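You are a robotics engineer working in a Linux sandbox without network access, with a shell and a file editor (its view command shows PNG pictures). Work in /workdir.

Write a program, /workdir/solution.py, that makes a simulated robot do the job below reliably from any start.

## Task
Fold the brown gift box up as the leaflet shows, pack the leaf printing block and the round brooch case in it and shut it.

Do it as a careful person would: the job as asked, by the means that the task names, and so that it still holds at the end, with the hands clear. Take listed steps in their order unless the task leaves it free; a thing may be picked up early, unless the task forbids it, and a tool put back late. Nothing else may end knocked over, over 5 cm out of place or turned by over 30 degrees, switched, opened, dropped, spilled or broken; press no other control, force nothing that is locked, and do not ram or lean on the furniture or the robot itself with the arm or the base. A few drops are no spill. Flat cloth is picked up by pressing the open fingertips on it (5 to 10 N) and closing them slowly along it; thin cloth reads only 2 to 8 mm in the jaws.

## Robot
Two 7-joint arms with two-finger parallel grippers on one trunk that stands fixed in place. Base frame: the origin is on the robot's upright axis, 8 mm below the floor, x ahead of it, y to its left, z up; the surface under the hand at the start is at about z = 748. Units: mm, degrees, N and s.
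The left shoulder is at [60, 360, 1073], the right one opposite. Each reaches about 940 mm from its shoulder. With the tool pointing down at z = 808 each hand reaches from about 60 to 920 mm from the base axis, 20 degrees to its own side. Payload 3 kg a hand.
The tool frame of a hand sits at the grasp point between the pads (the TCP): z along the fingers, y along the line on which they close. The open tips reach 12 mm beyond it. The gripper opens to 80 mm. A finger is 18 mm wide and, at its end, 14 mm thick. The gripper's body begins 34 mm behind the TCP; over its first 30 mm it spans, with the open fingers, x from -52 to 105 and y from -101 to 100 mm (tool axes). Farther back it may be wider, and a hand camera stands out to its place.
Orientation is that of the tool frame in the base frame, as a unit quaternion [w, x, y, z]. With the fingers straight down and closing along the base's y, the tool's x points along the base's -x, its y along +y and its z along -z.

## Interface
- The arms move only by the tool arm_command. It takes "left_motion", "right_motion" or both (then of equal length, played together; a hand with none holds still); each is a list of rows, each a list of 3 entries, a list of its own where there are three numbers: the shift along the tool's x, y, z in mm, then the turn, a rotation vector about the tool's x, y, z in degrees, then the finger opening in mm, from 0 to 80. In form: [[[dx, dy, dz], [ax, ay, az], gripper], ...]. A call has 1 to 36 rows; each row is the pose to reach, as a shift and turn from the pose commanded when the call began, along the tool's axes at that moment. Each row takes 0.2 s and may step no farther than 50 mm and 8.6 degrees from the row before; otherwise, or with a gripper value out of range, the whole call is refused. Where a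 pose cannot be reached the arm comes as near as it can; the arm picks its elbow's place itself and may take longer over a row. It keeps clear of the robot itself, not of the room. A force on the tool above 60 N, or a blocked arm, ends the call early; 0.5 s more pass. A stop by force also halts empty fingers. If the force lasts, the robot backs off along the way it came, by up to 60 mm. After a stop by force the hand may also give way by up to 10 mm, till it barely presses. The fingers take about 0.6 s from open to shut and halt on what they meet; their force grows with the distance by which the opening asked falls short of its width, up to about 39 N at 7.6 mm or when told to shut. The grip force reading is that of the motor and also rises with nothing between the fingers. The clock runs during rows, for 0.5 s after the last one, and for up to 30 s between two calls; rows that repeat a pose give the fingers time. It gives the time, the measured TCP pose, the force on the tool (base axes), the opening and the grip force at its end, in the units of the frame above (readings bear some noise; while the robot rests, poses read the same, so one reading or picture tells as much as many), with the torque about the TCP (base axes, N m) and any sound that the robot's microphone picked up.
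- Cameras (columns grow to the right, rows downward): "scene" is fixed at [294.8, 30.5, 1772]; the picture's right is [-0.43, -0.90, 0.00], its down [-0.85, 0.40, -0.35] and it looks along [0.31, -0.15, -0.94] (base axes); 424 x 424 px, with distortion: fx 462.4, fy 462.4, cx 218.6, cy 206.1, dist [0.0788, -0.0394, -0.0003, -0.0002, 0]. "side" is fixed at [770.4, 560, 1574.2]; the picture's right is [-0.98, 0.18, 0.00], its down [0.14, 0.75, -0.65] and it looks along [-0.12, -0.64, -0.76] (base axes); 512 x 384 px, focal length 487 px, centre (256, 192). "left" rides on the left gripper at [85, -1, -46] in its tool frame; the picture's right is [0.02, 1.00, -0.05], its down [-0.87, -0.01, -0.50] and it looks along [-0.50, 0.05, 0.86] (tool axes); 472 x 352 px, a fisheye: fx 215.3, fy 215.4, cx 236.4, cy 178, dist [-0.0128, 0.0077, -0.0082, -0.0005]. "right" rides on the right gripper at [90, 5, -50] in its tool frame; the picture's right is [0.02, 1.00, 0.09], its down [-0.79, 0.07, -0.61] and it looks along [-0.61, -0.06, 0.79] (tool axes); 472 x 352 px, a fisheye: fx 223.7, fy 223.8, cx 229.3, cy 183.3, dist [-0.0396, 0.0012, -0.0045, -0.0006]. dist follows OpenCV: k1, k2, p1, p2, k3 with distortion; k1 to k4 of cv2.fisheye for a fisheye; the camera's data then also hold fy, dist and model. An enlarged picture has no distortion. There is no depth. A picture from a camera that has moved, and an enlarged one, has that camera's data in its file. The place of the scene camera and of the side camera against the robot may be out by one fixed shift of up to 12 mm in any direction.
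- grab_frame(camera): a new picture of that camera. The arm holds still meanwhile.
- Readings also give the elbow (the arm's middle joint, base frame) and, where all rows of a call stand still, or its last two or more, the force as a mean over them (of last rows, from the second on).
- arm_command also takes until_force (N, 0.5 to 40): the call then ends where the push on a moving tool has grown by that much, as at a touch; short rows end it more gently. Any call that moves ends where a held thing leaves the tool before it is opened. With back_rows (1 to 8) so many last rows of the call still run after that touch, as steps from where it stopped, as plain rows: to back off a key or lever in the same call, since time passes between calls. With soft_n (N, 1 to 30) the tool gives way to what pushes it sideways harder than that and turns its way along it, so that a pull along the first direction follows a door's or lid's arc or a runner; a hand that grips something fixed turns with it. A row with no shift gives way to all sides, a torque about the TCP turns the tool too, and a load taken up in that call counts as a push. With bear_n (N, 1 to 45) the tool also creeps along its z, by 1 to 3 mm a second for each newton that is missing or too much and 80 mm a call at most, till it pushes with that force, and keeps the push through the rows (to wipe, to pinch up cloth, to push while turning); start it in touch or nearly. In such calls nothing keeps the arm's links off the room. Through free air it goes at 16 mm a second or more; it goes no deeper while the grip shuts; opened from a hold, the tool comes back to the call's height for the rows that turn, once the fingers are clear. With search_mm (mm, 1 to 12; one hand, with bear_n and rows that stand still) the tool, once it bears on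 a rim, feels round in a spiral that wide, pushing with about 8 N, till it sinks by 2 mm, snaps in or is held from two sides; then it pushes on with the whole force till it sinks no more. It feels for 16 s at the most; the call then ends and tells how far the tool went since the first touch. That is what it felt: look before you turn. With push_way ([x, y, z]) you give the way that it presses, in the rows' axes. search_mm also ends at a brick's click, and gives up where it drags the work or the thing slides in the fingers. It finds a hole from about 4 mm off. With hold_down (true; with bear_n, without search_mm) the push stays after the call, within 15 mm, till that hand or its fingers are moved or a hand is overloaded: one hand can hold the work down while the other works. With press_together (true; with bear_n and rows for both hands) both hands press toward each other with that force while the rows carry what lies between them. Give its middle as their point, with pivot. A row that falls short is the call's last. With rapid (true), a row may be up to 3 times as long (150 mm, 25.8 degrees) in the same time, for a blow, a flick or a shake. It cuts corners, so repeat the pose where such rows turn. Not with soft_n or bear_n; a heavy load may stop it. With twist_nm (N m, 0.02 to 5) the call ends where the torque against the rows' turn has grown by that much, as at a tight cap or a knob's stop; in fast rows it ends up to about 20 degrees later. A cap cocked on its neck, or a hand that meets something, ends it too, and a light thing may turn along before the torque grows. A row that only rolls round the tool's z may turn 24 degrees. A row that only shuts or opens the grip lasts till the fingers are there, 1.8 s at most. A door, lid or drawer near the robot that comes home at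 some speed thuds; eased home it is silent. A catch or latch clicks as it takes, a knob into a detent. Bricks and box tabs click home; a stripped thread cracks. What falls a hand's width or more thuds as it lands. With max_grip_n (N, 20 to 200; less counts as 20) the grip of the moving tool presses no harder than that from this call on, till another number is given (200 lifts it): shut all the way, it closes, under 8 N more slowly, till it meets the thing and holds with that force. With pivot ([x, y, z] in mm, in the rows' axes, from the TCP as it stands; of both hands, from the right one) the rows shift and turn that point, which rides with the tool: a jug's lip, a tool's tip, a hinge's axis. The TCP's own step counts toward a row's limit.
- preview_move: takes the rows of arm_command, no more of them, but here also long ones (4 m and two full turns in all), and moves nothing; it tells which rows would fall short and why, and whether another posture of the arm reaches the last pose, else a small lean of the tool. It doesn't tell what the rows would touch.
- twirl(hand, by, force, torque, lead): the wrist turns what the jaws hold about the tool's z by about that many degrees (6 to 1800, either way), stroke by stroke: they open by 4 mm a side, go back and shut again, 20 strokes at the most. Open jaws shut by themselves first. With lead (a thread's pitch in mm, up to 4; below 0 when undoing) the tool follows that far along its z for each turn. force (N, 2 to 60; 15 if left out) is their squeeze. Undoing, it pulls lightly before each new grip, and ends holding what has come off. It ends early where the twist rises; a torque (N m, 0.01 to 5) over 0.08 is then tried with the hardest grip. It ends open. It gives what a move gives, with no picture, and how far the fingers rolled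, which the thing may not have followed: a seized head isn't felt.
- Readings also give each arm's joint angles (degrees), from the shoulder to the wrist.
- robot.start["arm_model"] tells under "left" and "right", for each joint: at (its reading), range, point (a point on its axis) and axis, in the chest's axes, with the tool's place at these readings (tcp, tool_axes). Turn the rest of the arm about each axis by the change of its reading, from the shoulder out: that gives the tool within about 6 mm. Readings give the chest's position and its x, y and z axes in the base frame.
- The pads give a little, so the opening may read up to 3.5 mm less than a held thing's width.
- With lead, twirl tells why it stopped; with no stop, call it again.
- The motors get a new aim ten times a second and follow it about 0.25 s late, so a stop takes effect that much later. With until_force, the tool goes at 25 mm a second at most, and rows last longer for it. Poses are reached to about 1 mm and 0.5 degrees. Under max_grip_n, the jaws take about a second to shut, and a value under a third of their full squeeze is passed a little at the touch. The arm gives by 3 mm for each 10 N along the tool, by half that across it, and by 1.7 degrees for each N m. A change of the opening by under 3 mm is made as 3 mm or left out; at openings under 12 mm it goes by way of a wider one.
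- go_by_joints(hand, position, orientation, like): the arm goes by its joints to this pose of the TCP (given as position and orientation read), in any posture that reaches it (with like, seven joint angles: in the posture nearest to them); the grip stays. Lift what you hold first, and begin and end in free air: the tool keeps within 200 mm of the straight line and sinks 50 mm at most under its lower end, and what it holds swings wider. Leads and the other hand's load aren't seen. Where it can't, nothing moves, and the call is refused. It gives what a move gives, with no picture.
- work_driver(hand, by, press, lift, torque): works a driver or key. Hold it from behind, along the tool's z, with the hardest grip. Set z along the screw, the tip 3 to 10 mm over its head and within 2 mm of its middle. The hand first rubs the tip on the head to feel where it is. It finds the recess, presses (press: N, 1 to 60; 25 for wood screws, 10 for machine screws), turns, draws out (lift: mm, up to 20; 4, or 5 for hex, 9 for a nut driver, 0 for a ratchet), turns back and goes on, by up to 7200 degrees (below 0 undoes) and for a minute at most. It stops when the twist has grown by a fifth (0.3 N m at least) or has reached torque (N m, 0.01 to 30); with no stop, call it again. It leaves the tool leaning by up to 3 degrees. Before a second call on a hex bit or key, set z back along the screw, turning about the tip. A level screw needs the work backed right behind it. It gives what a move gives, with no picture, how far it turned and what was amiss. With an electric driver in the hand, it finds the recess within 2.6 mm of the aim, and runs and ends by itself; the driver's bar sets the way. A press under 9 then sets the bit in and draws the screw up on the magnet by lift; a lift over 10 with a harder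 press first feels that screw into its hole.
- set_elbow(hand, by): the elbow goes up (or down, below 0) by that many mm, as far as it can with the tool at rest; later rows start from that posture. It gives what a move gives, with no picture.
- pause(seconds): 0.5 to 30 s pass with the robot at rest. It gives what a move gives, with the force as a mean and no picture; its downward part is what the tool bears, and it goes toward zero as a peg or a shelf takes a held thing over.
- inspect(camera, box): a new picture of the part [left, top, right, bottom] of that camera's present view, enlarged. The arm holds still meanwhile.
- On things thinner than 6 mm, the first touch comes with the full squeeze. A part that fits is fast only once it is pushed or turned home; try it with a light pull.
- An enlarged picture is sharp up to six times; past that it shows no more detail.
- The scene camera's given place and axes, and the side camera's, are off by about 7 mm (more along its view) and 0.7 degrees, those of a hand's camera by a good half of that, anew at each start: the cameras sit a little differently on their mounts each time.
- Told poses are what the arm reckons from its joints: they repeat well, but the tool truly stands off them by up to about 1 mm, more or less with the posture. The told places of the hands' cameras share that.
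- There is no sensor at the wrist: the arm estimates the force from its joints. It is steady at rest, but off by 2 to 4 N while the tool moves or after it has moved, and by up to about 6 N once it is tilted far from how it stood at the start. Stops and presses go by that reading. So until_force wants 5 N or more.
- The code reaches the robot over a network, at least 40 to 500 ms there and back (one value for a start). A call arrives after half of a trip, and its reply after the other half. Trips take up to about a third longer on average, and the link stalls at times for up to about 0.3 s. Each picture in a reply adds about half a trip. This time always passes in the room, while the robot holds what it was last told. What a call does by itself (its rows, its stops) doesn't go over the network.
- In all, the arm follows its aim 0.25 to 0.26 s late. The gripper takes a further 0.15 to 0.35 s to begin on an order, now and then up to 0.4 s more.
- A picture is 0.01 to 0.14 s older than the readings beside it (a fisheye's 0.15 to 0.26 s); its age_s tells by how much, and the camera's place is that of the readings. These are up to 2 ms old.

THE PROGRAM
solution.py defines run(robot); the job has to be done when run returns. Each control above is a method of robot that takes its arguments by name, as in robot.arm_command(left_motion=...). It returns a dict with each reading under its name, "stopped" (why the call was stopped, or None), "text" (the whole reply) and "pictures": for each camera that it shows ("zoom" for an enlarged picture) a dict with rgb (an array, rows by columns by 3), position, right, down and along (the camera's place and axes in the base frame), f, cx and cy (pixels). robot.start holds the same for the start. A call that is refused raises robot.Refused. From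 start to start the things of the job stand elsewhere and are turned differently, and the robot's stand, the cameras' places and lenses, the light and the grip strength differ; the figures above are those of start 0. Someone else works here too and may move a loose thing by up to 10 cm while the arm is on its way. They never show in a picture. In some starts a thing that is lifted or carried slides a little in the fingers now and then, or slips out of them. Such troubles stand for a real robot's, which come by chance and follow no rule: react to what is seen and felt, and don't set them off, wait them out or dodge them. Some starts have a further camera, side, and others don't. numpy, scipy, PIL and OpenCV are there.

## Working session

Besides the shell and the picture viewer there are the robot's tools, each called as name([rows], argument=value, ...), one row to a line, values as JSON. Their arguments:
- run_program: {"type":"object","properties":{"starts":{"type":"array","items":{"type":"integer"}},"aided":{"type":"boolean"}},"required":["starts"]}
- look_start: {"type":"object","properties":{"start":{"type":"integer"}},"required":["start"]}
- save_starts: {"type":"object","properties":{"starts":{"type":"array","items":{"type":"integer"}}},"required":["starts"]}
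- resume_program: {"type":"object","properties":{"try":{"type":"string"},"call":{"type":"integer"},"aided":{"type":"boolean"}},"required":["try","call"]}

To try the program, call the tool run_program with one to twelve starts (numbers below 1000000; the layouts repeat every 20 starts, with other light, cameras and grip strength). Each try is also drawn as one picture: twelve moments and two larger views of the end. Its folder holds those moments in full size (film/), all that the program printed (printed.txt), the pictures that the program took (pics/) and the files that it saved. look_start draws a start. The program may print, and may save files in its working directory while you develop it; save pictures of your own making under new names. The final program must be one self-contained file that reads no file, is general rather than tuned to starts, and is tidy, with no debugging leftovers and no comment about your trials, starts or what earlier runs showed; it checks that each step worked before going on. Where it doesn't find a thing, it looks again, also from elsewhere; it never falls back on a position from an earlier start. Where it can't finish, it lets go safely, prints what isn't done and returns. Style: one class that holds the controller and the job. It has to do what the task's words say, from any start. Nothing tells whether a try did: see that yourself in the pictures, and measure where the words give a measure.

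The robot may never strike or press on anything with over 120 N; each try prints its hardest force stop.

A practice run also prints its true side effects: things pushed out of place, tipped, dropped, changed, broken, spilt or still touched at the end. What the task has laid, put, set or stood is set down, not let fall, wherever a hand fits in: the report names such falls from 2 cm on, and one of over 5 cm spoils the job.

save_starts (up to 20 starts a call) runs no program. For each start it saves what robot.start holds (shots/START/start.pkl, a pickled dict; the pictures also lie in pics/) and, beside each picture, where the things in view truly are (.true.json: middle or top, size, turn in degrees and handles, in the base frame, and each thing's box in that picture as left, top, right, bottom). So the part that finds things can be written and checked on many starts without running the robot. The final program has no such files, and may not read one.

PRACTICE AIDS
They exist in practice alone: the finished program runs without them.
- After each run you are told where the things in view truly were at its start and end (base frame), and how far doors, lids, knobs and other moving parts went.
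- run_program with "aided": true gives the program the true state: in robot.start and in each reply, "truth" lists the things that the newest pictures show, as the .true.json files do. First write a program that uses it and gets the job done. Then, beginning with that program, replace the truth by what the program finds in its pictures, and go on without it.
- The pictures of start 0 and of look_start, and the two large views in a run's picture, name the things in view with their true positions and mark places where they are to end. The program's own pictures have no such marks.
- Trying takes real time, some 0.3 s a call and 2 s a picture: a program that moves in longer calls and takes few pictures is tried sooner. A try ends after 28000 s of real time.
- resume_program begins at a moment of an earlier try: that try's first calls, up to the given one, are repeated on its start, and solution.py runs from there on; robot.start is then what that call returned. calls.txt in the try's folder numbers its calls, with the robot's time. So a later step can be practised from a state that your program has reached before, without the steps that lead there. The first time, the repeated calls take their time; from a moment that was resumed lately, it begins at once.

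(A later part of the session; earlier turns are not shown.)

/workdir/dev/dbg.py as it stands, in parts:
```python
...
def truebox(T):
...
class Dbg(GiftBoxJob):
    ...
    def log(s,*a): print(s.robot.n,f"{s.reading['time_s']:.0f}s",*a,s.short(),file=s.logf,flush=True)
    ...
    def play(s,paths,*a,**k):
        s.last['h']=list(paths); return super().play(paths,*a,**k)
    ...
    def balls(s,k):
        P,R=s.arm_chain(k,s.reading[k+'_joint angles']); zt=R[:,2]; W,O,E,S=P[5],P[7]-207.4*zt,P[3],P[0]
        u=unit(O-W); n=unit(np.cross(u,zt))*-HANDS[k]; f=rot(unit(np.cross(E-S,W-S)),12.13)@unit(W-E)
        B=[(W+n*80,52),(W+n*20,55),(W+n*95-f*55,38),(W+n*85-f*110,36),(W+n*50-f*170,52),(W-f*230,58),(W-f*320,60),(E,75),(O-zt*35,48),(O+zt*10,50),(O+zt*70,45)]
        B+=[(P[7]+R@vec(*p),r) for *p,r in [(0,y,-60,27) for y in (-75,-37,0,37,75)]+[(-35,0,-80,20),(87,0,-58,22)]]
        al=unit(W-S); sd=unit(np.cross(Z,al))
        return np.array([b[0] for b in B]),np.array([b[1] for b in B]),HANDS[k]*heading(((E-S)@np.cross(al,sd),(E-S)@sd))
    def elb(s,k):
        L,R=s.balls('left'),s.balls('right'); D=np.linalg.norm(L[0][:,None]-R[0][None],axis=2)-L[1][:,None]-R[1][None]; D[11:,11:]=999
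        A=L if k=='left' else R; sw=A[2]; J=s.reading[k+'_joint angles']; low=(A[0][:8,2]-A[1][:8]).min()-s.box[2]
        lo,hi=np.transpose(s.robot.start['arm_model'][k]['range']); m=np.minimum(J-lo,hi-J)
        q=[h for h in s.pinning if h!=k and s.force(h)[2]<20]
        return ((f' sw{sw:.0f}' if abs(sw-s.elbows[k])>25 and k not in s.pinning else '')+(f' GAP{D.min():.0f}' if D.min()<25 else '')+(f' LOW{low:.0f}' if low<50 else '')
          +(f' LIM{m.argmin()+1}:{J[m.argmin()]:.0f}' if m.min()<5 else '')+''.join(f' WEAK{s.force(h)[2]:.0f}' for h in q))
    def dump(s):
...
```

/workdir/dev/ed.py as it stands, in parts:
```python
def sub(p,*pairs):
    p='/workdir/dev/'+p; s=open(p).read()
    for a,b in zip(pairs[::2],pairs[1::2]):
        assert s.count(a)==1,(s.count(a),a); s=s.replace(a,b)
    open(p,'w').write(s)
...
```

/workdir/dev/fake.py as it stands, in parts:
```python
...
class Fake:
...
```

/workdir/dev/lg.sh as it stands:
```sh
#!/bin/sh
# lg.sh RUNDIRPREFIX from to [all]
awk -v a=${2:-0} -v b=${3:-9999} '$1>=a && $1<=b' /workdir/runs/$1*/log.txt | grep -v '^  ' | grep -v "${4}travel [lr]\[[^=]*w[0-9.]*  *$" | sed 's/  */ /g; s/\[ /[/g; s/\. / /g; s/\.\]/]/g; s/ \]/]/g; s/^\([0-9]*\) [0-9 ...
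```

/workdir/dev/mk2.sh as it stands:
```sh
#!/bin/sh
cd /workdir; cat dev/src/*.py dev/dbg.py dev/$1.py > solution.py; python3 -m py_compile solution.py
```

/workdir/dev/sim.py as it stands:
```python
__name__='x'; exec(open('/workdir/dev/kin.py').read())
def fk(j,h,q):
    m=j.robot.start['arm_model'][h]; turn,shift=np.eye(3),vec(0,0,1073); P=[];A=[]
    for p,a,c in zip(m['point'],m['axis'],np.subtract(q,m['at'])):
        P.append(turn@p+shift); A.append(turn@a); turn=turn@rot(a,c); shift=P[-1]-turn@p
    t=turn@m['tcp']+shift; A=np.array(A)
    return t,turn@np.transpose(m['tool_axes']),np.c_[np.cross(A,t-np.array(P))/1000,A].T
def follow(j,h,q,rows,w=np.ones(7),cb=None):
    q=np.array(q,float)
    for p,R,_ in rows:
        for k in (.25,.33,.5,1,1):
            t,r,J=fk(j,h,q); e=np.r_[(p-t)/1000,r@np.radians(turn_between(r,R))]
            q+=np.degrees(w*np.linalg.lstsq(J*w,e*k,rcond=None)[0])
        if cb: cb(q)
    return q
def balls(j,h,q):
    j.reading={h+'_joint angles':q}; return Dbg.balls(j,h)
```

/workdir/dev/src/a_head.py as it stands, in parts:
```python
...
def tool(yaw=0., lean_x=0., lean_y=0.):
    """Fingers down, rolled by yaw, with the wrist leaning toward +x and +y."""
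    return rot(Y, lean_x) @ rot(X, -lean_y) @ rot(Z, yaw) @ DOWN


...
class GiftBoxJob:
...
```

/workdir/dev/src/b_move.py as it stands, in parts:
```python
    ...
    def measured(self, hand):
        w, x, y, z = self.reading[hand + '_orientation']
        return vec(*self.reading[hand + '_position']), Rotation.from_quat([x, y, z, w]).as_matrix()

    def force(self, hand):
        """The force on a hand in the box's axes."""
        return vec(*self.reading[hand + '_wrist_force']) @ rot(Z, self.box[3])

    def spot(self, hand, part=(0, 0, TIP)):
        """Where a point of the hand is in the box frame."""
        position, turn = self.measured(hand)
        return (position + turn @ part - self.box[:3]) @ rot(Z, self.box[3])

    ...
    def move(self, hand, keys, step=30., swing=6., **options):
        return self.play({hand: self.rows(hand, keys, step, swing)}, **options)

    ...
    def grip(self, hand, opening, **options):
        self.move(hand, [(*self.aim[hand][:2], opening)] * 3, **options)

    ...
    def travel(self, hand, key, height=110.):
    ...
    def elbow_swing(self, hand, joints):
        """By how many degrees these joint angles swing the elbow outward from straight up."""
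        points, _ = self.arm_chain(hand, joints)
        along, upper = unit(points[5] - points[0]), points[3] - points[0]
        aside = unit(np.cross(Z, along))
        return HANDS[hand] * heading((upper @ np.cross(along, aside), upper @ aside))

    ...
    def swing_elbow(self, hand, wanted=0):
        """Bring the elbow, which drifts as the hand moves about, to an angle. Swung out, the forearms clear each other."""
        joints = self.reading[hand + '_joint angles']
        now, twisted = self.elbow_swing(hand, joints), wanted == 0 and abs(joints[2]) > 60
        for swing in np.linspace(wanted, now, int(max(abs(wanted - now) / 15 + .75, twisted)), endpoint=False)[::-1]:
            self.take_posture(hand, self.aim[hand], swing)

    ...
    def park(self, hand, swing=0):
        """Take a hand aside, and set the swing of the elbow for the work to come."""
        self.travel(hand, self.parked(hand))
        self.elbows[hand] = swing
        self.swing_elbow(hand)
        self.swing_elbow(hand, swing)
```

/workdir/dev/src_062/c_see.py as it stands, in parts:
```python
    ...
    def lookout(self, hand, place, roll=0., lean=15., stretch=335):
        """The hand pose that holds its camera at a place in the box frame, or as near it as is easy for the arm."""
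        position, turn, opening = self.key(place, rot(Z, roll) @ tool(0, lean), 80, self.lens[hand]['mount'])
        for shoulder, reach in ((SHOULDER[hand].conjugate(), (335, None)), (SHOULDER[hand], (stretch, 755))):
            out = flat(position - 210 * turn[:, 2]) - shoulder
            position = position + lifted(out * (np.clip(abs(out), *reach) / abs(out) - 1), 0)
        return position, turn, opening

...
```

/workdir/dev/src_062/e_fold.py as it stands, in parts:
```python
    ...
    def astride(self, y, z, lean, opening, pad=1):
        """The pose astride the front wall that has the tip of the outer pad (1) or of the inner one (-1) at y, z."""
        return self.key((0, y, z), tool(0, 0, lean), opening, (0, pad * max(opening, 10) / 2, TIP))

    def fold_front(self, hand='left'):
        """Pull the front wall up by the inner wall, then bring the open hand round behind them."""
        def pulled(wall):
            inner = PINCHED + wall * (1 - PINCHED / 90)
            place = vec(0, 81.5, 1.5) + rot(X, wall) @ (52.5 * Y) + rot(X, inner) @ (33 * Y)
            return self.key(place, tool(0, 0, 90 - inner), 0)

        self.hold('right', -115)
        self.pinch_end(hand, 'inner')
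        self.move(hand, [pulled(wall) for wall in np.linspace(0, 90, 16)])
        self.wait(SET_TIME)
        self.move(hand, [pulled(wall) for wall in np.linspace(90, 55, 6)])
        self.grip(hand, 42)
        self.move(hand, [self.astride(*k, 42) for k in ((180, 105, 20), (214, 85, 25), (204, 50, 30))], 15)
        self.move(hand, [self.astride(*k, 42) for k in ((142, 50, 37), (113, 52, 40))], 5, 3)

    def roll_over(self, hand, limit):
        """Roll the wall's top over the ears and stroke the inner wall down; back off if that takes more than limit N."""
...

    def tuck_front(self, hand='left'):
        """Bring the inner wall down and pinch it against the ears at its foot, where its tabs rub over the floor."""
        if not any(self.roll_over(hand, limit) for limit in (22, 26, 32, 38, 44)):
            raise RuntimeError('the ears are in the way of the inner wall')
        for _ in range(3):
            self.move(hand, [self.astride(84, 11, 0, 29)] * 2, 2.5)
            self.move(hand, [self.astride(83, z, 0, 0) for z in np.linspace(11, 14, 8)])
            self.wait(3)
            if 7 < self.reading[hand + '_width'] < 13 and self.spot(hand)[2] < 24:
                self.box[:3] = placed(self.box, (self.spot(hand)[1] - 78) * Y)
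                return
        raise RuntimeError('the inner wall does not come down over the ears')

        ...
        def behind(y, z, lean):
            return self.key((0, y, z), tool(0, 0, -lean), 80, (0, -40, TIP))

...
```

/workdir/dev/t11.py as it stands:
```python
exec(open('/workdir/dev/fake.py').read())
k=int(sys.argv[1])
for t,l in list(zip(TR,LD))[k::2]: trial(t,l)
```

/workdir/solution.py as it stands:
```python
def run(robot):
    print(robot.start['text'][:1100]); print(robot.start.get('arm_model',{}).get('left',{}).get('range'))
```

resume_program(try="062_start1008", call=190)

```text
start 1008: the program ran to its end; ended at 492 s after 0 calls; force stops 0; side effects: gift box inner is still touched; gift box back is still touched; gift box roll is still touched; picture: runs/064_start1008/film.png
truly, at the start (base frame, mm): brown gift box middle [405.0, -181.0, 740.0], turned -169.0 degrees; leaf printing block middle [391.0, 209.0, 759.0], turned -49.0 degrees; brown gift box inside top [405.0, -183.0, 741.0], turned -169.0 degrees; round brooch case middle [373.0, 317.0, 758.0], turned 110.0 degrees; brown gift box left side middle [504.0, -162.0, 740.0], turned to -0.0 degrees (shut 90.0, open 0.0); brown gift box left back ear middle [524.0, -266.0, 740.0], turned to 0.0 degrees (shut 90.0, open 0.0); brown gift box back wall middle [425.0, -285.0, 740.0], turned to -0.0 degrees (shut 90.0, open 0.0); brown gift box left front ear middle [484.0, -56.0, 740.0], turned to -0.0 degrees (shut 90.0, open 0.0); brown gift box left lid wing middle [534.0, -370.0, 740.0], turned to 0.0 degrees (shut 90.0, open 0.0); brown gift box front wall middle [385.0, -77.0, 740.0], turned to -0.0 degrees (shut 90.0, open 0.0); brown gift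 box lid middle [444.0, -384.0, 740.0], turned to 0.0 degrees (shut 90.0, open 0.0); brown gift box right side middle [306.0, -200.0, 740.0], turned to -0.0 degrees (shut 90.0, open 0.0); brown gift box right back ear middle [326.0, -304.0, 740.0], turned to 0.0 degrees (shut 90.0, open 0.0); brown gift box wall top middle [380.0, -49.0, 740.0], turned to -0.0 degrees (shut 90.0, open 0.0); gift box leaflet middle [709.0, -19.0, 871.0], turned -93.0 degrees; brown gift box inner wall middle [374.0, -22.0, 740.0], turned to 0.0 degrees (shut 90.0, open 0.0)
truly, at the end (base frame, mm): brown gift box middle [402.0, -106.0, 740.0], turned -172.0 degrees; leaf printing block middle [391.0, 209.0, 759.0], turned -49.0 degrees; brown gift box inside top [402.0, -108.0, 741.0], turned -172.0 degrees; round brooch case middle [373.0, 317.0, 758.0], turned 110.0 degrees; brown gift box front wall middle [391.0, -25.0, 764.0], turned to 89.5 degrees (shut 90.0, open 0.0); brown gift box inner wall middle [392.0, -32.0, 766.0], turned to 98.9 degrees (shut 90.0, open 0.0); brown gift box back wall middle [416.0, -212.0, 740.0], turned to -0.0 degrees (shut 90.0, open 0.0); brown gift box wall top middle [392.0, -29.0, 789.0], turned to 81.6 degrees (shut 90.0, open 0.0); brown gift box right front ear middle [344.0, -35.0, 765.0], turned to 89.6 degrees (shut 90.0, open 0.0); brown gift box left front ear middle [439.0, -22.0, 765.0], turned to 89.6 degrees (shut 90.0, open 0.0); brown gift box right back ear middle [363.0, -193.0, 765.0], turned to 84.7 degrees (shut 90.0, open 0.0); brown gift box left back ear middle [462.0, -180.0, 765.0], turned to 85.3 degrees (shut 90.0, open 0.0); brown gift box lid middle [429.0, -312.0, 740.0], turned to 0.3 degrees (shut 90.0, open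 0.0); brown gift box right side middle [326.0, -117.0, 764.0], turned to 88.8 degrees (shut 90.0, open 0.0); brown gift box left side middle [478.0, -96.0, 764.0], turned to 88.8 degrees (shut 90.0, open 0.0); brown gift box right lid wing middle [340.0, -327.0, 740.0], turned to 0.2 degrees (shut 90.0, open 0.0)
truly, parts that move: brown gift box left side turns from 90 (shut) to 0 (open) degrees: -0 at the start, -0 to 146.7 on the way, 88.8 at the end; brown gift box left back ear turns from 90 (shut) to 0 (open) degrees: 0 at the start, -24.9 to 150.7 on the way, 85.3 at the end; brown gift box back wall turns from 90 (shut) to 0 (open) degrees: -0 at the start, -1 to 1.2 on the way, -0 at the end; brown gift box left front ear turns from 90 (shut) to 0 (open) degrees: -0 at the start, -24.5 to 147.1 on the way, 89.6 at the end; brown gift box left lid wing turns from 90 (shut) to 0 (open) degrees: 0 at the start, 0 to 0.1 on the way, 0.1 at the end; brown gift box front wall turns from 90 (shut) to 0 (open) degrees: -0 at the start, -0.8 to 90.6 on the way, 89.5 at the end; brown gift box lid turns from 90 (shut) to 0 (open) degrees: 0 at the start, 0 to 1 on the way, 0.3 at the end; brown gift box right side turns from 90 (shut) to 0 (open) degrees: -0 at the start, -0 to 147.4 on the way, 88.8 at the end
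time_s: 492.1
left_position: [388.1, -26.1, 757.3]
left_orientation: [0.02, -0.063, 0.998, -0.02]
left_wrist_force: [13.4, -22.8, 28.2]
left_wrist_torque: [-0.09, 0.69, 0.23]
left_width: 15.6
left_finger_force: 8.3
left_joint angles: [41.5, 47.8, 12.9, 96.8, 162.2, -34.4, -108.2]
left_elbow: [263.0, 155.0, 1225.9]
left hand out of reach, approached as far as the arm can: row 2 (row 2: joint 5, 6 at its end (1 is at the shoulder); short by 6.0 mm and 5.0 degrees)
right_position: [414.9, -214.8, 755.0]
right_orientation: [-0.088, 0.744, -0.655, -0.099]
right_wrist_force: [-2.7, 4.2, 37.2]
right_wrist_torque: [-0.11, 0.13, -0.1]
right_width: 80.0
right_finger_force: 0.1
right_joint angles: [-53.3, 44.7, 49.9, 148.7, -77.3, 18.7, -31.5]
right_elbow: [266.0, -531.1, 1259.9]
left joints allow a turn about the tool's z of: [100.0, -220.0]
chest position: [-0.5, -0.1, 1073.1]
chest axes: [[1.0, 0.0, 0.0006], [0.0, 1.0, 0.0001], [-0.0006, -0.0001, 1.0]]
[[-164.0, 164.0], [-99.0, 99.0], [-164.0, 164.0], [6.0, 174.0], [-164.0, 164.0], [-33.0, 179.0], [-209.0, 119.0]]
```

```bash
cd /workdir; grep pause runs/062_start1008/calls.txt | tail -4; p=$(grep pause runs/062_start1008/calls.txt | awk '$1<170{p=$1}END{print p}'); q=$(grep 'fold_front/wait' runs/063_start1008/log.txt | cut -d' ' -f1); echo $p $q; cat > dev/m22.py <<EOF
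RESUME=('063_start1008',$q)
def adopt(j):
    j.box=truebox(j.robot.T); j.box[2]=pickle.loads(j.robot.states[RESUME[1]])['box'][2]
    j.aim={h:(*j.measured(h),j.aim[h][2]) for h in HANDS}
def trace(j,keys,n,*a):
    rows=j.rows('left',keys,*a)
    for i in range(0,len(rows),n):
        j.play({'left':rows[i:i+n]}); J=j.reading['left_joint angles']; j.log('J',np.round(J).astype(int),round(j.elbow_swing('left',J)),j.spot('left').round())
def main(j):
    adopt(j)
    def pulled(wall):
        inner = PINCHED + wall * (1 - PINCHED / 90)
        return j.key(vec(0, 81.5, 1.5) + rot(X, wall) @ (52.5 * Y) + rot(X, inner) @ (33 * Y), tool(0, 0, 90 - inner), 0)
    trace(j,[pulled(w) for w in np.linspace(90,55,6)],9); j.grip('left',42)
    trace(j,[j.astride(*k, 42) for k in ((180, 105, 20), (214, 85, 25), (204, 50, 30))],3,15)
    trace(j,[j.astride(*k, 42) for k in ((142, 50, 37), (113, 52, 40),(93, 52, 40), (85, 46, 39), (85, 45, 27), (85, 41, 10))],5,5,3)
EOF
dev/mk2.sh m22
```

```text
150 396.4 s pause
157 414.8 s pause
164 445.5 s pause
179 477.7 s pause
164 170
```

resume_program(try="062_start1008", call=164, aided=true)

```text
start 1008: the program ran to its end; ended at 469 s after 15 calls; force stops 0; side effects: gift box inner is still touched; gift box back is still touched; picture: runs/065_start1008/film.png
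truly, at the start (base frame, mm): brown gift box middle [405.0, -181.0, 740.0], turned -169.0 degrees; leaf printing block middle [391.0, 209.0, 759.0], turned -49.0 degrees; brown gift box inside top [405.0, -183.0, 741.0], turned -169.0 degrees; round brooch case middle [373.0, 317.0, 758.0], turned 110.0 degrees; brown gift box left side middle [504.0, -162.0, 740.0], turned to -0.0 degrees (shut 90.0, open 0.0); brown gift box left back ear middle [524.0, -266.0, 740.0], turned to 0.0 degrees (shut 90.0, open 0.0); brown gift box back wall middle [425.0, -285.0, 740.0], turned to -0.0 degrees (shut 90.0, open 0.0); brown gift box left front ear middle [484.0, -56.0, 740.0], turned to -0.0 degrees (shut 90.0, open 0.0); brown gift box left lid wing middle [534.0, -370.0, 740.0], turned to 0.0 degrees (shut 90.0, open 0.0); brown gift box front wall middle [385.0, -77.0, 740.0], turned to -0.0 degrees (shut 90.0, open 0.0); brown gift box lid middle [444.0, -384.0, 740.0], turned to 0.0 degrees (shut 90.0, open 0.0); brown gift box right side middle [306.0, -200.0, 740.0], turned to -0.0 degrees (shut 90.0, open 0.0); brown gift box right back ear middle [326.0, -304.0, 740.0], turned to 0.0 degrees (shut 90.0, open 0.0); brown gift box wall top middle [380.0, -49.0, 740.0], turned to -0.0 degrees (shut 90.0, open 0.0); gift box leaflet middle [709.0, -19.0, 871.0], turned -93.0 degrees; brown gift box inner wall middle [374.0, -22.0, 740.0], turned to 0.0 degrees (shut 90.0, open 0.0)
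truly, at the end (base frame, mm): brown gift box middle [403.0, -109.0, 740.0], turned -173.0 degrees; leaf printing block middle [391.0, 209.0, 759.0], turned -49.0 degrees; brown gift box inside top [403.0, -111.0, 741.0], turned -173.0 degrees; round brooch case middle [373.0, 317.0, 758.0], turned 110.0 degrees; brown gift box wall top middle [393.0, -32.0, 791.0], turned to 53.0 degrees (shut 90.0, open 0.0); brown gift box inner wall middle [396.0, -58.0, 787.0], turned to 50.5 degrees (shut 90.0, open 0.0); brown gift box back wall middle [417.0, -215.0, 740.0], turned to -0.0 degrees (shut 90.0, open 0.0); brown gift box front wall middle [393.0, -29.0, 764.0], turned to 90.6 degrees (shut 90.0, open 0.0); brown gift box right front ear middle [345.0, -39.0, 766.0], turned to 91.5 degrees (shut 90.0, open 0.0); brown gift box right back ear middle [363.0, -196.0, 766.0], turned to 84.7 degrees (shut 90.0, open 0.0); brown gift box left front ear middle [442.0, -27.0, 766.0], turned to 92.3 degrees (shut 90.0, open 0.0); brown gift box left back ear middle [464.0, -182.0, 766.0], turned to 85.3 degrees (shut 90.0, open 0.0); brown gift box lid middle [430.0, -315.0, 740.0], turned to 0.3 degrees (shut 90.0, open 0.0); brown gift box right side middle [326.0, -119.0, 764.0], turned to 87.1 degrees (shut 90.0, open 0.0); brown gift box left side middle [480.0, -99.0, 764.0], turned to 86.4 degrees (shut 90.0, open 0.0); brown gift box right lid wing middle [340.0, -330.0, 740.0], turned to 0.2 degrees (shut 90.0, open 0.0)
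truly, parts that move: brown gift box left side turns from 90 (shut) to 0 (open) degrees: -0 at the start, -0 to 146.7 on the way, 86.4 at the end; brown gift box left back ear turns from 90 (shut) to 0 (open) degrees: 0 at the start, -24.9 to 150.7 on the way, 85.3 at the end; brown gift box back wall turns from 90 (shut) to 0 (open) degrees: -0 at the start, -1 to 4.2 on the way, -0 at the end; brown gift box left front ear turns from 90 (shut) to 0 (open) degrees: -0 at the start, -24.5 to 147.1 on the way, 92.3 at the end; brown gift box left lid wing turns from 90 (shut) to 0 (open) degrees: 0 at the start, 0 to 0.1 on the way, 0.1 at the end; brown gift box front wall turns from 90 (shut) to 0 (open) degrees: -0 at the start, -0.8 to 90.8 on the way, 90.6 at the end; brown gift box lid turns from 90 (shut) to 0 (open) degrees: 0 at the start, 0 to 1 on the way, 0.3 at the end; brown gift box right side turns from 90 (shut) to 0 (open) degrees: -0 at the start, -0 to 147.4 on the way, 87.1 at the end
```

```bash
cd /workdir && grep ' J \|reach\|EXC\|Error' runs/065*/log.txt | sed 's/  */ /g' | cut -c1-120; cat dev/fake.py | head -40; cat dev/fk.sh
```

```text
172 449s J [ 37 15 10 145 12 13 42] 3 [ 0. 117. 79.] 
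174 452s J [ 15 10 32 152 42 8 13] 5 [ -1. 149. 102.] 
175 454s J [ 3 9 43 152 75 9 -22] 6 [ -1. 183. 98.] 
176 455s J [ 0 16 43 148 100 8 -51] 11 [ -1. 188. 70.] 
177 456s J [ 2 19 40 146 108 9 -61] 12 [ 0. 185. 59.] 
178 458s J [ 4 21 40 143 112 10 -64] 13 [ -1. 159. 60.] 
179 460s J [ 5 23 40 140 117 11 -69] 15 [ -1. 135. 61.] 
180 461s J [ 7 25 38 137 120 12 -72] 15 [ -1. 110. 62.] 
181 463s J [ 10 26 38 134 122 12 -73] 16 [-1. 88. 64.] 
182 464s J [ 12 28 37 131 123 10 -73] 17 [-1. 74. 61.] 
183 466s J [ 4 41 53 125 105 -15 -59] 32 [-1. 67. 54.] 
184 468s J [ 16 48 44 106 134 -33 -88] 31 [-1. 65. 46.] 
185 469s J [ 27 45 30 100 152 -33 -102] 21 [-1. 63. 44.] 
exec(open('/workdir/dev/sim.py').read())
import collections,math
def rot(axis,angle=1.):
    x,y,z=(float(a)*angle*math.pi/180 for a in axis); t=math.sqrt(x*x+y*y+z*z)
    if t<1e-12: return np.eye(3)
    x/=t;y/=t;z/=t;c=math.cos(t);s=math.sin(t);C=1-c
    return np.array([[c+x*x*C,x*y*C-z*s,x*z*C+y*s],[x*y*C+z*s,c+y*y*C,y*z*C-x*s],[x*z*C-y*s,y*z*C+x*s,c+z*z*C]])
ST=pickle.load(open('/workdir/shots/0/start.pkl','rb'))
class Fake:
    Refused=KeyError
    def __init__(s):
        s.start=ST; s.q={h:vec(*ST[h+'_joint angles']) for h in HANDS}; s.cmd={}; s.stat=collections.OrderedDict(); s.w=dict.fromkeys(HANDS,80)
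    def note(s,hs,dev=0):
        j=s.j; keep=j.reading; L,R=(balls(j,h,s.q[h]) for h in HANDS); j.reading=keep; g=gap(L,R,True)
        st=s.stat.setdefault(s.where,[(999,),(999,),0]); st[0]=min(st[0],g); st[2]=max(st[2],round(dev))
        for h in hs:
            lo,hi=np.transpose(ST['arm_model'][h]['range']); m=np.minimum(s.q[h]-lo,hi-s.q[h]); st[1]=min(st[1],(round(m.min()),h[0]+str(m.argmin()+1)))
    def here(s):
        f=sys._getframe(); w=[]
        while f:
            n=f.f_code.co_name
            if hasattr(GiftBoxJob,n) and n not in ('play','move'): w.append(n)
            f=f.f_back
        s.where=w[-1]+'/'+'/'.join(w[:-1][:2][::-1])
    def reply(s):
        r=dict(ST,text='',stopped=None)
        for h in HANDS:
            p,R=s.cmd.get(h) or fk(s.j,h,s.q[h])[:2]; r[h+'_position']=p; r[h+'_orientation']=np.roll(Rotation.from_matrix(R).as_quat(),1); r[h+'_joint angles']=s.q[h].copy(); r[h+'_wrist_force']=[0,0,35]; r[h+'_width']=10
        return r
    def pause(s,seconds): return s.reply()
    def arm_command(s,**k):
        s.here(); M={h:k[h+'_motion'] for h in HANDS if h+'_motion' in k}; base={h:s.j.aim[h] for h in M}
        for i in range(len(next(iter(M.values())))):
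            for h in M:
                p,R,_=base[h]; d,a,_=M[h][i]; s.cmd[h]=(p+R@d,R@rot(a)); s.q[h]=follow(s.j,h,s.q[h],[(*s.cmd[h],0)])
            s.note(M)
        return s.reply()
    def go_by_joints(s,hand,position,orientation,like):
        s.here(); R=Rotation.from_quat(np.roll(orientation,-1)).as_matrix(); a=s.q[hand]; p0=fk(s.j,hand,a)[0]; b=follow(s.j,hand,like,[(vec(*position),R,0)]); s.cmd[hand]=(vec(*position),R)
        for t in np.linspace(0,1,7)[1:]: s.q[hand]=a+(b-a)*t; s.note([hand],np.linalg.norm(fk(s.j,hand,s.q[hand])[0]-p0-t*(position-p0)))
cd /workdir; python3 dev/t11.py 0 > /tmp/a & python3 dev/t11.py 1 > /tmp/b; wait; cat /tmp/a /tmp/b
```

```bash
cd /workdir; cat dev/sim.py | cut -c1-220 | head -30; cat dev/t11.py | cut -c1-260
```

```text
__name__='x'; exec(open('/workdir/dev/kin.py').read())
def fk(j,h,q):
    m=j.robot.start['arm_model'][h]; turn,shift=np.eye(3),vec(0,0,1073); P=[];A=[]
    for p,a,c in zip(m['point'],m['axis'],np.subtract(q,m['at'])):
        P.append(turn@p+shift); A.append(turn@a); turn=turn@rot(a,c); shift=P[-1]-turn@p
    t=turn@m['tcp']+shift; A=np.array(A)
    return t,turn@np.transpose(m['tool_axes']),np.c_[np.cross(A,t-np.array(P))/1000,A].T
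def follow(j,h,q,rows,w=np.ones(7),cb=None):
    q=np.array(q,float)
    for p,R,_ in rows:
        for k in (.25,.33,.5,1,1):
            t,r,J=fk(j,h,q); e=np.r_[(p-t)/1000,r@np.radians(turn_between(r,R))]
            q+=np.degrees(w*np.linalg.lstsq(J*w,e*k,rcond=None)[0])
        if cb: cb(q)
    return q
def balls(j,h,q):
    j.reading={h+'_joint angles':q}; return Dbg.balls(j,h)
exec(open('/workdir/dev/fake.py').read())
k=int(sys.argv[1])
for t,l in list(zip(TR,LD))[k::2]: trial(t,l)
```

```bash
cd /workdir && sed -n '41,70p' dev/fake.py | cut -c1-240; cat > dev/t29.py <<'EOF'
exec(open('/workdir/dev/fake.py').read())
def go(box,swing,verbose=False):
    f=Fake(); j=GiftBoxJob(f); f.j=j; j.box=vec(box[0],box[1],740,box[2]); f.note=lambda *a:None
    j.park('right'); j.hold('right',-115); j.park('left')
    j.travel('left',j.lookout('left',(0,249,280),-90,-5)); j.swing_elbow('left',0); j.swing_elbow('left',swing)
    T=[]
    def note(*a):
        keep=j.reading; L,R=(balls(j,h,f.q[h]) for h in HANDS); j.reading=keep; T.append((*f.q['left'],L[2],gap(L,R,True)[0]))
    f.note=note; j.locate=j.lift_panels=lambda *a:None
    hold=j.hold; j.hold=lambda *a:None; j.fold_front(); j.roll_over('left',99); j.move('left',[j.astride(78,-10,-10,13,-1)])
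    T=np.array(T)
    if verbose: print(T[::12].round().astype(int))
    return f"j6min{T[:,5].min():3.0f} j5 {T[:,4].max():3.0f}>{T[-1,4]:3.0f} j4 {T[:,3].max():3.0f} gap{T[:,8].min():4.0f}"
if __name__:
  for box in eval(sys.argv[1]): print(box,*[f'{s}: '+go(box,s) for s in eval(sys.argv[2])],sep=' | ',flush=True)
EOF
python3 dev/t29.py "[(403,-109,7),(403,-109,-10),(400,-40,5),(420,-235,5)]" "(0,-15,-30)" > /tmp/a & python3 dev/t29.py "[(480,-10,5),(480,-160,0),(520,0,-10),(600,-120,12)]" "(0,-15,-30)"; wait; cat /tmp/a
```

```text
        return s.reply()
class Kin(GiftBoxJob):
    def photograph(s,h): return None
    def fit(s,*a,**k): return {'all':1}
    def guess_folds(s,*a): pass
    def lag(s,*a): return 4
def trial(tray,lid,cls=Kin,G=30,LM=6):
    r=Fake(); j=r.j=cls(r); j.clicks=2; j.choose_spot=lambda st:vec(*lid[:2],740,lid[2])
    steps=[]
    if tray: j.box=vec(*tray[:2],740,tray[2]); steps+='calibrate_cameras() fold_sides() fold_ears("right") fold_ears("left") fold_front() lock_front()'.split()
    else: j.box=vec(*lid[:2],740,lid[2]); j.park('right'); j.travel('left',j.key((0,78,25),tool(),30)); j.swing_elbow('left'); r.stat.clear()
    if lid: steps+='carry_tray() raise_back() fold_wings() fold_flap() stand_lid() locate("left",110,(),330) shut_lid()'.split()
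    for st in steps: eval('j.'+st)
    print(tray,lid,'mingap',min(v[0][0] for v in r.stat.values()))
    out=[f"{k}"+(f" G{v[0][0]}{v[0][1]}" if v[0][0]<G else '')+(f" {v[1][1]}:{v[1][0]}" if v[1][0]<LM-12*('r4' in v[1]) else '')+(f" dev{v[2]}" if v[2]>45 else '') for k,v in r.stat.items() if v[0][0]<G or v[1][0]<LM-12*('r4' in v[1]) or v[
    if out: print('    ',' | '.join(out).replace(', ',',')[:600])
TR=[(375,-320,8),(470,-300,-5),(360,-330,15),(418,-275,3),(437,-232,8),(620,-190,15),(500,-100,0),(540,-200,-8)]
LD=[(352,-207,3),(400,-60,12),(400,-130,15),(455,-80,15),(430,20,0),(610,-50,10),(495,-28,0),(576,-27,4)]Traceback (most recent call last):
  File "/workdir/dev/t29.py", line 15, in <module>
    for box in eval(sys.argv[1]): print(box,*[f'{s}: '+go(box,s) for s in eval(sys.argv[2])],sep=' | ',flush=True)
                                                       ~~^^^^^^^
  File "/workdir/dev/t29.py", line 10, in go
    hold=j.hold; j.hold=lambda *a:None; j.fold_front(); j.roll_over('left',99); j.move('left',[j.astride(78,-10,-10,13,-1)])
                                                                                ~~~~~~^^^^^^^^^^^^^^^^^^^^^^^^^^^^^^^^^^^^^^
  File "<string>", line 267, in move
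  File "<string>", line 237, in play
  File "<string>", line 32, in arm_command
  File "<string>", line 24, in here
IndexError: list index out of range
Traceback (most recent call last):
  File "/workdir/dev/t29.py", line 15, in <module>
    for box in eval(sys.argv[1]): print(box,*[f'{s}: '+go(box,s) for s in eval(sys.argv[2])],sep=' | ',flush=True)
                                                       ~~^^^^^^^
  File "/workdir/dev/t29.py", line 10, in go
    hold=j.hold; j.hold=lambda *a:None; j.fold_front(); j.roll_over('left',99); j.move('left',[j.astride(78,-10,-10,13,-1)])
                                                                                ~~~~~~^^^^^^^^^^^^^^^^^^^^^^^^^^^^^^^^^^^^^^
  File "<string>", line 267, in move
  File "<string>", line 237, in play
  File "<string>", line 32, in arm_command
  File "<string>", line 24, in here
IndexError: list index out of range
```

```bash
cd /workdir && sed -i 's/f.note=lambda \*a:None/f.note=f.here=lambda *a:None/' dev/t29.py; python3 dev/t29.py "[(403,-109,7),(403,-109,-10),(400,-40,5),(420,-235,5)]" "(0,-15,-30)" > /tmp/a 2>&1 & python3 dev/t29.py "[(480,-10,5),(480,-160,0),(520,0,-10),(600,-120,12)]" "(0,-15,-30)" 2>&1 | tail -4; wait; tail -4 /tmp/a
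```

```text
(480, -10, 5) | 0: j6min  1 j5  87>  9 j4 150 gap  75 | -15: j6min -6 j5  26>-22 j4 155 gap  75 | -30: j6min 44 j5 107> 65 j4 147 gap  60
(480, -160, 0) | 0: j6min  1 j5  55>  8 j4 138 gap  75 | -15: j6min 40 j5 104> 54 j4 133 gap  75 | -30: j6min 49 j5 108> 62 j4 133 gap  72
(520, 0, -10) | 0: j6min 19 j5  59>  5 j4 133 gap  75 | -15: j6min 44 j5  88> 59 j4 129 gap  31 | -30: j6min 49 j5  92> 66 j4 128 gap  25
(600, -120, 12) | 0: j6min  3 j5  52>  9 j4 130 gap  75 | -15: j6min 35 j5 100> 46 j4 125 gap  42 | -30: j6min 47 j5 107> 58 j4 125 gap  33
(403, -109, 7) | 0: j6min-10 j5 119> 18 j4 153 gap  75 | -15: j6min-22 j5  25>-13 j4 161 gap  75 | -30: j6min 36 j5 120> 64 j4 152 gap  75
(403, -109, -10) | 0: j6min  5 j5  71>  6 j4 146 gap  75 | -15: j6min 36 j5 101> 56 j4 142 gap  65 | -30: j6min 47 j5 105> 65 j4 142 gap  57
(400, -40, 5) | 0: j6min-10 j5 111> 16 j4 159 gap  75 | -15: j6min-19 j5  28> -9 j4 167 gap  75 | -30: j6min 27 j5 115> 63 j4 158 gap  75
(420, -235, 5) | 0: j6min-16 j5  29>  6 j4 143 gap  75 | -15: j6min 32 j5 115> 53 j4 135 gap  75 | -30: j6min 43 j5 118> 61 j4 135 gap  70
```

```bash
cd /workdir; sed -i "s/063_start1008',170/063_start1004',186/; s/; J=j.reading.*$//; s/(85, 41, 10))\],5,5,3)/(85, 41, 10))],3,5,3)/; s/\],3,15)/],30,15)/" dev/m22.py && dev/mk2.sh m22
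```

```text
(no output)
```

resume_program(try="062_start1004", call=188, aided=true)

```text
start 1004: the program ran to its end; ended at 573 s after 16 calls; force stops 0; side effects: gift box inner is still touched; gift box back is still touched; picture: runs/066_start1004/film.png
truly, at the start (base frame, mm): brown gift box middle [436.0, -230.0, 736.0], turned -172.0 degrees; leaf printing block middle [464.0, 168.0, 755.0], turned -127.0 degrees; brown gift box inside top [436.0, -232.0, 737.0], turned -172.0 degrees; round brooch case middle [418.0, 233.0, 755.0], turned 130.0 degrees; gift box leaflet middle [773.0, -202.0, 867.0], turned -98.0 degrees; brown gift box left side middle [536.0, -216.0, 736.0], turned to -0.0 degrees (shut 90.0, open 0.0); brown gift box left back ear middle [551.0, -320.0, 736.0], turned to 0.0 degrees (shut 90.0, open 0.0); brown gift box left front ear middle [520.0, -109.0, 736.0], turned to -0.0 degrees (shut 90.0, open 0.0); brown gift box back wall middle [451.0, -335.0, 736.0], turned to -0.0 degrees (shut 90.0, open 0.0); brown gift box front wall middle [420.0, -125.0, 736.0], turned to -0.0 degrees (shut 90.0, open 0.0); brown gift box wall top middle [416.0, -98.0, 736.0], turned to -0.0 degrees (shut 90.0, open 0.0); brown gift box left lid wing middle [556.0, -425.0, 736.0], turned to 0.0 degrees (shut 90.0, open 0.0); brown gift box inner wall middle [412.0, -70.0, 736.0], turned to 0.0 degrees (shut 90.0, open 0.0); brown gift box right side middle [336.0, -245.0, 736.0], turned to -0.0 degrees (shut 90.0, open 0.0); goods board middle [431.0, 209.0, 741.0], turned -151.0 degrees; brown gift box lid middle [466.0, -435.0, 736.0], turned to 0.0 degrees (shut 90.0, open 0.0)
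truly, at the end (base frame, mm): brown gift box middle [478.0, -163.0, 736.0], turned -178.0 degrees; leaf printing block middle [464.0, 168.0, 755.0], turned -127.0 degrees; brown gift box inside top [478.0, -165.0, 737.0], turned -178.0 degrees; round brooch case middle [418.0, 233.0, 755.0], turned 130.0 degrees; brown gift box wall top middle [476.0, -94.0, 787.0], turned to 28.4 degrees (shut 90.0, open 0.0); brown gift box back wall middle [481.0, -270.0, 736.0], turned to -0.0 degrees (shut 90.0, open 0.0); brown gift box inner wall middle [476.0, -120.0, 793.0], turned to 41.2 degrees (shut 90.0, open 0.0); brown gift box front wall middle [475.0, -87.0, 760.0], turned to 101.3 degrees (shut 90.0, open 0.0); brown gift box right back ear middle [423.0, -246.0, 767.0], turned to 84.7 degrees (shut 90.0, open 0.0); brown gift box left back ear middle [539.0, -242.0, 768.0], turned to 85.1 degrees (shut 90.0, open 0.0); brown gift box left front ear middle [540.0, -103.0, 766.0], turned to 132.1 degrees (shut 90.0, open 0.0); brown gift box right front ear middle [409.0, -111.0, 765.0], turned to 142.7 degrees (shut 90.0, open 0.0); brown gift box lid middle [485.0, -370.0, 736.0], turned to 0.3 degrees (shut 90.0, open 0.0); brown gift box right side middle [394.0, -166.0, 760.0], turned to 72.9 degrees (shut 90.0, open 0.0); brown gift box left side middle [562.0, -161.0, 759.0], turned to 71.2 degrees (shut 90.0, open 0.0); brown gift box right lid wing middle [394.0, -377.0, 736.0], turned to 0.2 degrees (shut 90.0, open 0.0)
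truly, parts that move: brown gift box left side turns from 90 (shut) to 0 (open) degrees: -0 at the start, -0 to 145.2 on the way, 71.2 at the end; brown gift box left back ear turns from 90 (shut) to 0 (open) degrees: 0 at the start, -19.1 to 151 on the way, 85.1 at the end; brown gift box left front ear turns from 90 (shut) to 0 (open) degrees: -0 at the start, -18.9 to 149 on the way, 132.1 at the end; brown gift box back wall turns from 90 (shut) to 0 (open) degrees: -0 at the start, -0.5 to 4.6 on the way, -0 at the end; brown gift box front wall turns from 90 (shut) to 0 (open) degrees: -0 at the start, -0.4 to 101.3 on the way, 101.3 at the end; brown gift box wall top turns from 90 (shut) to 0 (open) degrees: -0 at the start, -0.3 to 28.4 on the way, 28.4 at the end; brown gift box left lid wing turns from 90 (shut) to 0 (open) degrees: 0 at the start, 0 to 0.2 on the way, 0.2 at the end; brown gift box inner wall turns from 90 (shut) to 0 (open) degrees: 0 at the start, -1.7 to 50.2 on the way, 41.2 at the end
```

```bash
cd /workdir && sed 's/  */ /g' runs/066*/log.txt | cut -c1-150
```

```text
187 549s wait Ls=86 Rs=86 Lfe=90 Rfe=90 Lbe=85 Rbe=85 fw=89 wt=4 iw=-2 err[ 2.7 -1.3 0.4 -1.3]
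188 551s l[ -0.2 116.6 77.6] F[-1. -1. 1.] w2.4 Lfe=88 fw=56 wt=9 iw=16 err[-0.6 -0.3 0.4 0.2]
189 553s grip l[ 0.2 116.2 77. ] F[-1. -1. 1.] w41.6 fw=51
190 556s l[ 0.2 185.4 59.7] F[-1. 1. 0.] w41.6 
191 558s l[ 0.1 170.3 61. ] F[-1. 1. 0.] w41.6 
192 559s l[ -0.4 154.8 61.1] F[-1. 0. 0.] w41.6 
193 560s l[ 0.3 140. 61.6] F[-1. -0. -0.] w41.6 fw=61
194 562s l[ -0.1 124.9 62.2] F[-1. 1. 0.] w41.4 fw=70 wt=10 iw=18
195 563s l[ -0.2 111.3 63.9] F[-1. 1. 1.] w41.4 fw=79
196 564s l[-0.1 96.9 65.5] F[-1. 2. 1.] w41.4 Lfe=89 fw=87 bw=1 tilt1
197 566s l[ 0.3 85.2 65.9] F[-1. 1. 0.] w41.4 Lfe=90 fw=90 wt=14 iw=24 bw=3 tilt3
198 567s l[ 0.4 75.6 64.4] F[-1. 5. 2.] w40.9 Lfe=94 Rfe=95 wt=23 iw=37 bw=5 tilt5
199 569s l[ 0.3 69.1 59. ] F[-1. 4. 2.] w40.9 Ls=76 Rs=79 Lfe=118 Rfe=132 fw=96 wt=26 iw=40 bw=3 tilt3
200 570s l[-0.5 66.5 55.5] F[0. 3. 2.] w40.9 Ls=70 Rs=74 Lfe=128 Rfe=140 fw=100 wt=24 iw=38 bw=0 tilt0
201 571s l[-0.4 65.1 54.2] F[-4. 6. 10.] w40.7 Lfe=130 Rfe=142 fw=101 wt=27 iw=41
202 573s l[ 0.5 64.4 55.6] F[-5. 10. 21.] w40.3 Ls=71 Rs=73 Lfe=132 wt=28
```

```bash
cd /workdir
cd dev && python3 - <<'EOF'
exec(open('ed.py').read())
s=open('src/e_fold.py').read()
a=s.index("        self.move(hand, [self.astride(*k, 42) for k in ((180, 105, 20)"); b=s.index("    def tuck_front")
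s=s[:a]+'''        self.move(hand, [self.astride(*k, 42) for k in ((178, 108, 15), (210, 92, 12), (202, 68, 15))], 15)
        # The inner finger goes along with one point of the card and so keeps the wall short of upright:
        # pressed on the ears before its top covers them, the wall would wedge the sides apart.
        self.move(hand, [self.astride(*k, 20, 42) for k in ((178, 64), (149, 77), (124, 76), (104.5, 64), (93.5, 46.5))], 5, 3)

    def stroke_down(self, hand, limit):
        """Bring the wall upright and stroke the inner wall down over the ears; back off if that takes more than limit N."""
        for pose in ((41, 10, 42), (37, 9, 42), (34, 9, 42), (30, 8, 37), (27, 7, 37), (23, 5, 33), (20, 3, 33), (16, 1, 29)):
            self.move(hand, [self.astride(85, *pose)], 2.5, 3)
            if self.force(hand)[2] > limit:
                self.move(hand, [self.astride(85, 41, 10, 42), self.astride(92, 44, 30, 42)], 5, 3)
                return False
        return True

'''+s[b:]
s=s.replace("self.roll_over(hand, limit)","self.stroke_down(hand, limit)").replace("Pull the front wall up by the inner wall, then bring the open hand round behind them.","Pull the front wall up by the inner wall, then roll its top over the ears from behind.")
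open('src/e_fold.py','w').write(s)
s=open('m22.py').read()
a=s.index("    trace(j,[j.astride(*k, 42) for k in ((180")
s=s[:a]+'''    trace(j,[j.astride(*k, 42) for k in ((178, 108, 15), (210, 92, 12), (202, 68, 15))],30,15)
    for k in ((178, 64), (149, 77), (124, 76), (114,70), (104.5, 64), (99,55), (93.5, 46.5)): trace(j,[j.astride(*k,20,42)],30,5,3)
    j.tuck_front(); j.log(np.round(j.reading['left_joint angles']))
'''
open('m22.py','w').write(s)
sub('dbg.py',"          +(f' LIM","          +(f' J56:{J[4]:.0f},{J[5]:.0f}' if abs(J[4])>85 and J[5]<20 else '')+(f' LIM")
EOF
cd ..; dev/mk2.sh m22
```

```text
(no output)
```

resume_program(try="062_start1004", call=188, aided=true)

```text
start 1004: the program ran to its end; ended at 588 s after 23 calls; force stops 0; side effects: gift box front is still touched; gift box inner is still touched; gift box back is still touched; picture: runs/067_start1004/film.png
truly, at the start (base frame, mm): brown gift box middle [436.0, -230.0, 736.0], turned -172.0 degrees; leaf printing block middle [464.0, 168.0, 755.0], turned -127.0 degrees; brown gift box inside top [436.0, -232.0, 737.0], turned -172.0 degrees; round brooch case middle [418.0, 233.0, 755.0], turned 130.0 degrees; gift box leaflet middle [773.0, -202.0, 867.0], turned -98.0 degrees; brown gift box left side middle [536.0, -216.0, 736.0], turned to -0.0 degrees (shut 90.0, open 0.0); brown gift box left back ear middle [551.0, -320.0, 736.0], turned to 0.0 degrees (shut 90.0, open 0.0); brown gift box left front ear middle [520.0, -109.0, 736.0], turned to -0.0 degrees (shut 90.0, open 0.0); brown gift box back wall middle [451.0, -335.0, 736.0], turned to -0.0 degrees (shut 90.0, open 0.0); brown gift box front wall middle [420.0, -125.0, 736.0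], turned to -0.0 degrees (shut 90.0, open 0.0); brown gift box wall top middle [416.0, -98.0, 736.0], turned to -0.0 degrees (shut 90.0, open 0.0); brown gift box left lid wing middle [556.0, -425.0, 736.0], turned to 0.0 degrees (shut 90.0, open 0.0); brown gift box inner wall middle [412.0, -70.0, 736.0], turned to 0.0 degrees (shut 90.0, open 0.0); brown gift box right side middle [336.0, -245.0, 736.0], turned to -0.0 degrees (shut 90.0, open 0.0); goods board middle [431.0, 209.0, 741.0], turned -151.0 degrees; brown gift box lid middle [466.0, -435.0, 736.0], turned to 0.0 degrees (shut 90.0, open 0.0)
truly, at the end (base frame, mm): brown gift box middle [477.0, -163.0, 737.0], turned -178.0 degrees; leaf printing block middle [464.0, 168.0, 755.0], turned -127.0 degrees; brown gift box inside top [477.0, -165.0, 738.0], turned -178.0 degrees; round brooch case middle [418.0, 233.0, 755.0], turned 130.0 degrees; brown gift box front wall middle [474.0, -82.0, 762.0], turned to 89.9 degrees (shut 90.0, open 0.0); brown gift box inner wall middle [474.0, -88.0, 764.0], turned to 107.9 degrees (shut 90.0, open 0.0); brown gift box back wall middle [482.0, -269.0, 736.0], turned to 0.6 degrees (shut 90.0, open 0.0); brown gift box wall top middle [474.0, -85.0, 788.0], turned to 72.2 degrees (shut 90.0, open 0.0); brown gift box right front ear middle [426.0, -87.0, 763.0], turned to 89.6 degrees (shut 90.0, open 0.0); brown gift box left front ear middle [522.0, -83.0, 763.0], turned to 89.6 degrees (shut 90.0, open 0.0); brown gift box right back ear middle [431.0, -246.0, 761.0], turned to 84.7 degrees (shut 90.0, open 0.0); brown gift box left back ear middle [530.0, -242.0, 761.0], turned to 85.1 degrees (shut 90.0, open 0.0); brown gift box lid middle [486.0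, -370.0, 736.0], turned to 0.0 degrees (shut 90.0, open 0.0); brown gift box right side middle [400.0, -167.0, 762.0], turned to 88.4 degrees (shut 90.0, open 0.0); brown gift box left side middle [554.0, -160.0, 762.0], turned to 88.4 degrees (shut 90.0, open 0.0); brown gift box right lid wing middle [395.0, -377.0, 736.0], turned to 0.2 degrees (shut 90.0, open 0.0)
truly, parts that move: brown gift box left side turns from 90 (shut) to 0 (open) degrees: -0 at the start, -0 to 90 on the way, 88.4 at the end; brown gift box left back ear turns from 90 (shut) to 0 (open) degrees: 0 at the start, 0 to 85.1 on the way, 85.1 at the end; brown gift box left front ear turns from 90 (shut) to 0 (open) degrees: -0 at the start, -0 to 95.1 on the way, 89.6 at the end; brown gift box back wall turns from 90 (shut) to 0 (open) degrees: -0 at the start, -0 to 1.1 on the way, 0.6 at the end; brown gift box front wall turns from 90 (shut) to 0 (open) degrees: -0 at the start, -0 to 90.7 on the way, 89.9 at the end; brown gift box wall top turns from 90 (shut) to 0 (open) degrees: -0 at the start, -0 to 97.2 on the way, 72.2 at the end; brown gift box left lid wing turns from 90 (shut) to 0 (open) degrees: 0 at the start, 0 to 0 on the way, 0 at the end; brown gift box inner wall turns from 90 (shut) to 0 (open) degrees: 0 at the start, -1.7 to 107.9 on the way, 107.9 at the end
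```

```bash
cd /workdir && C=140 dev/lg.sh 067
```

```text
187 wait Ls=86 Rs=86 Lfe=90 Rfe=90 Lbe=85 Rbe=85 fw=89 wt=4 iw=-2 err[2.7 -1.3 0.4 -1.3]
188 l[-0.2 116 77.8] F[-3 0 2] w2.4 Lfe=88 fw=56 wt=9 iw=16 err[-0.6 -0.3 0.4 0.2]
189 grip l[-0.5 116.4 77.2] F[-1 -1 1] w41.6 fw=51
190 l[0.2 181.8 73.2] F[0 1 1] w41.6 
191 l[-0.3 158.1 70.9] F[-1 1 0] w41.6 fw=52
192 l[0.2 128.6 84.4] F[-1 1 0] w41.4 fw=70 bw=1 tilt1
193 l[-0.3 104.3 83.4] F[0 1 1] w41.4 fw=83 wt=11 iw=20
194 l[-0.3 94.1 77.6] F[0 0 1] w41.6 Lfe=89 fw=88 wt=13 iw=24 bw=0 tilt0
195 l[-0.3 84.1 71] F[-1 0 2] w41.6 Lfe=90 fw=90 wt=16 iw=33
196 l[0 78.8 63.1] F[0 -2 3] w41.8 wt=20 iw=43
197 l[0.1 74 54.7] F[-1 1 4] w41.4 Rfe=91 wt=30 iw=50
198 stroke_down l[0.5 65.2 46] F[0 2 3] w41.1 Lfe=94 Rfe=94 wt=53 iw=48
199 stroke_down l[0.2 64.2 42] F[-1 2 5] w41.1 Lfe=95 wt=59
200 stroke_down l[0.3 63.8 39] F[0 1 6] w41.1 Rfe=95 wt=62 iw=50
201 stroke_down l[0.1 65.8 33.9] F[1 -2 3] w37.4 Ls=87 Lfe=93 Rfe=93 fw=89 wt=68 iw=54
202 stroke_down l[0.2 65.9 31.2] F[-1 0 5] w37.2 Rs=87 Lfe=94 Rfe=94 fw=91 wt=72
203 stroke_down l[-0.2 68.2 26.8] F[0 -1 2] w32.3 WEAK3 row 3 (left hand): HELD Ls=88 Rs=88 Lfe=91 Rfe=91 fw=89 wt=83
204 stroke_down l[0.5 68.3 24.9] F[-1 -1 3] w31.9 WEAK5 wt=86
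205 stroke_down l[0.7 67.8 21.6] F[-1 -1 3] w31.9 WEAK5 fw=90 wt=90 iw=52
206 stroke_down l[0.9 70.3 16.4] F[0 0 3] w29 WEAK5 Ls=90 Rs=90 Lfe=90 Rfe=90 fw=89 wt=97 iw=55
207 tuck_front l[0.9 69 11.9] F[-1 1 5] w29.3 WEAK5 
208 tuck_front l[0.8 78.6 12.3] F[0 3 -1] w9.2 WEAK5 Ls=88 Rs=88 wt=72 iw=108
209 wait l[0.5 78.3 12.6] F[0 3 -1] w9.2 WEAK5 tilt1
209 [59 40 -12 112 15 30 39] 
```

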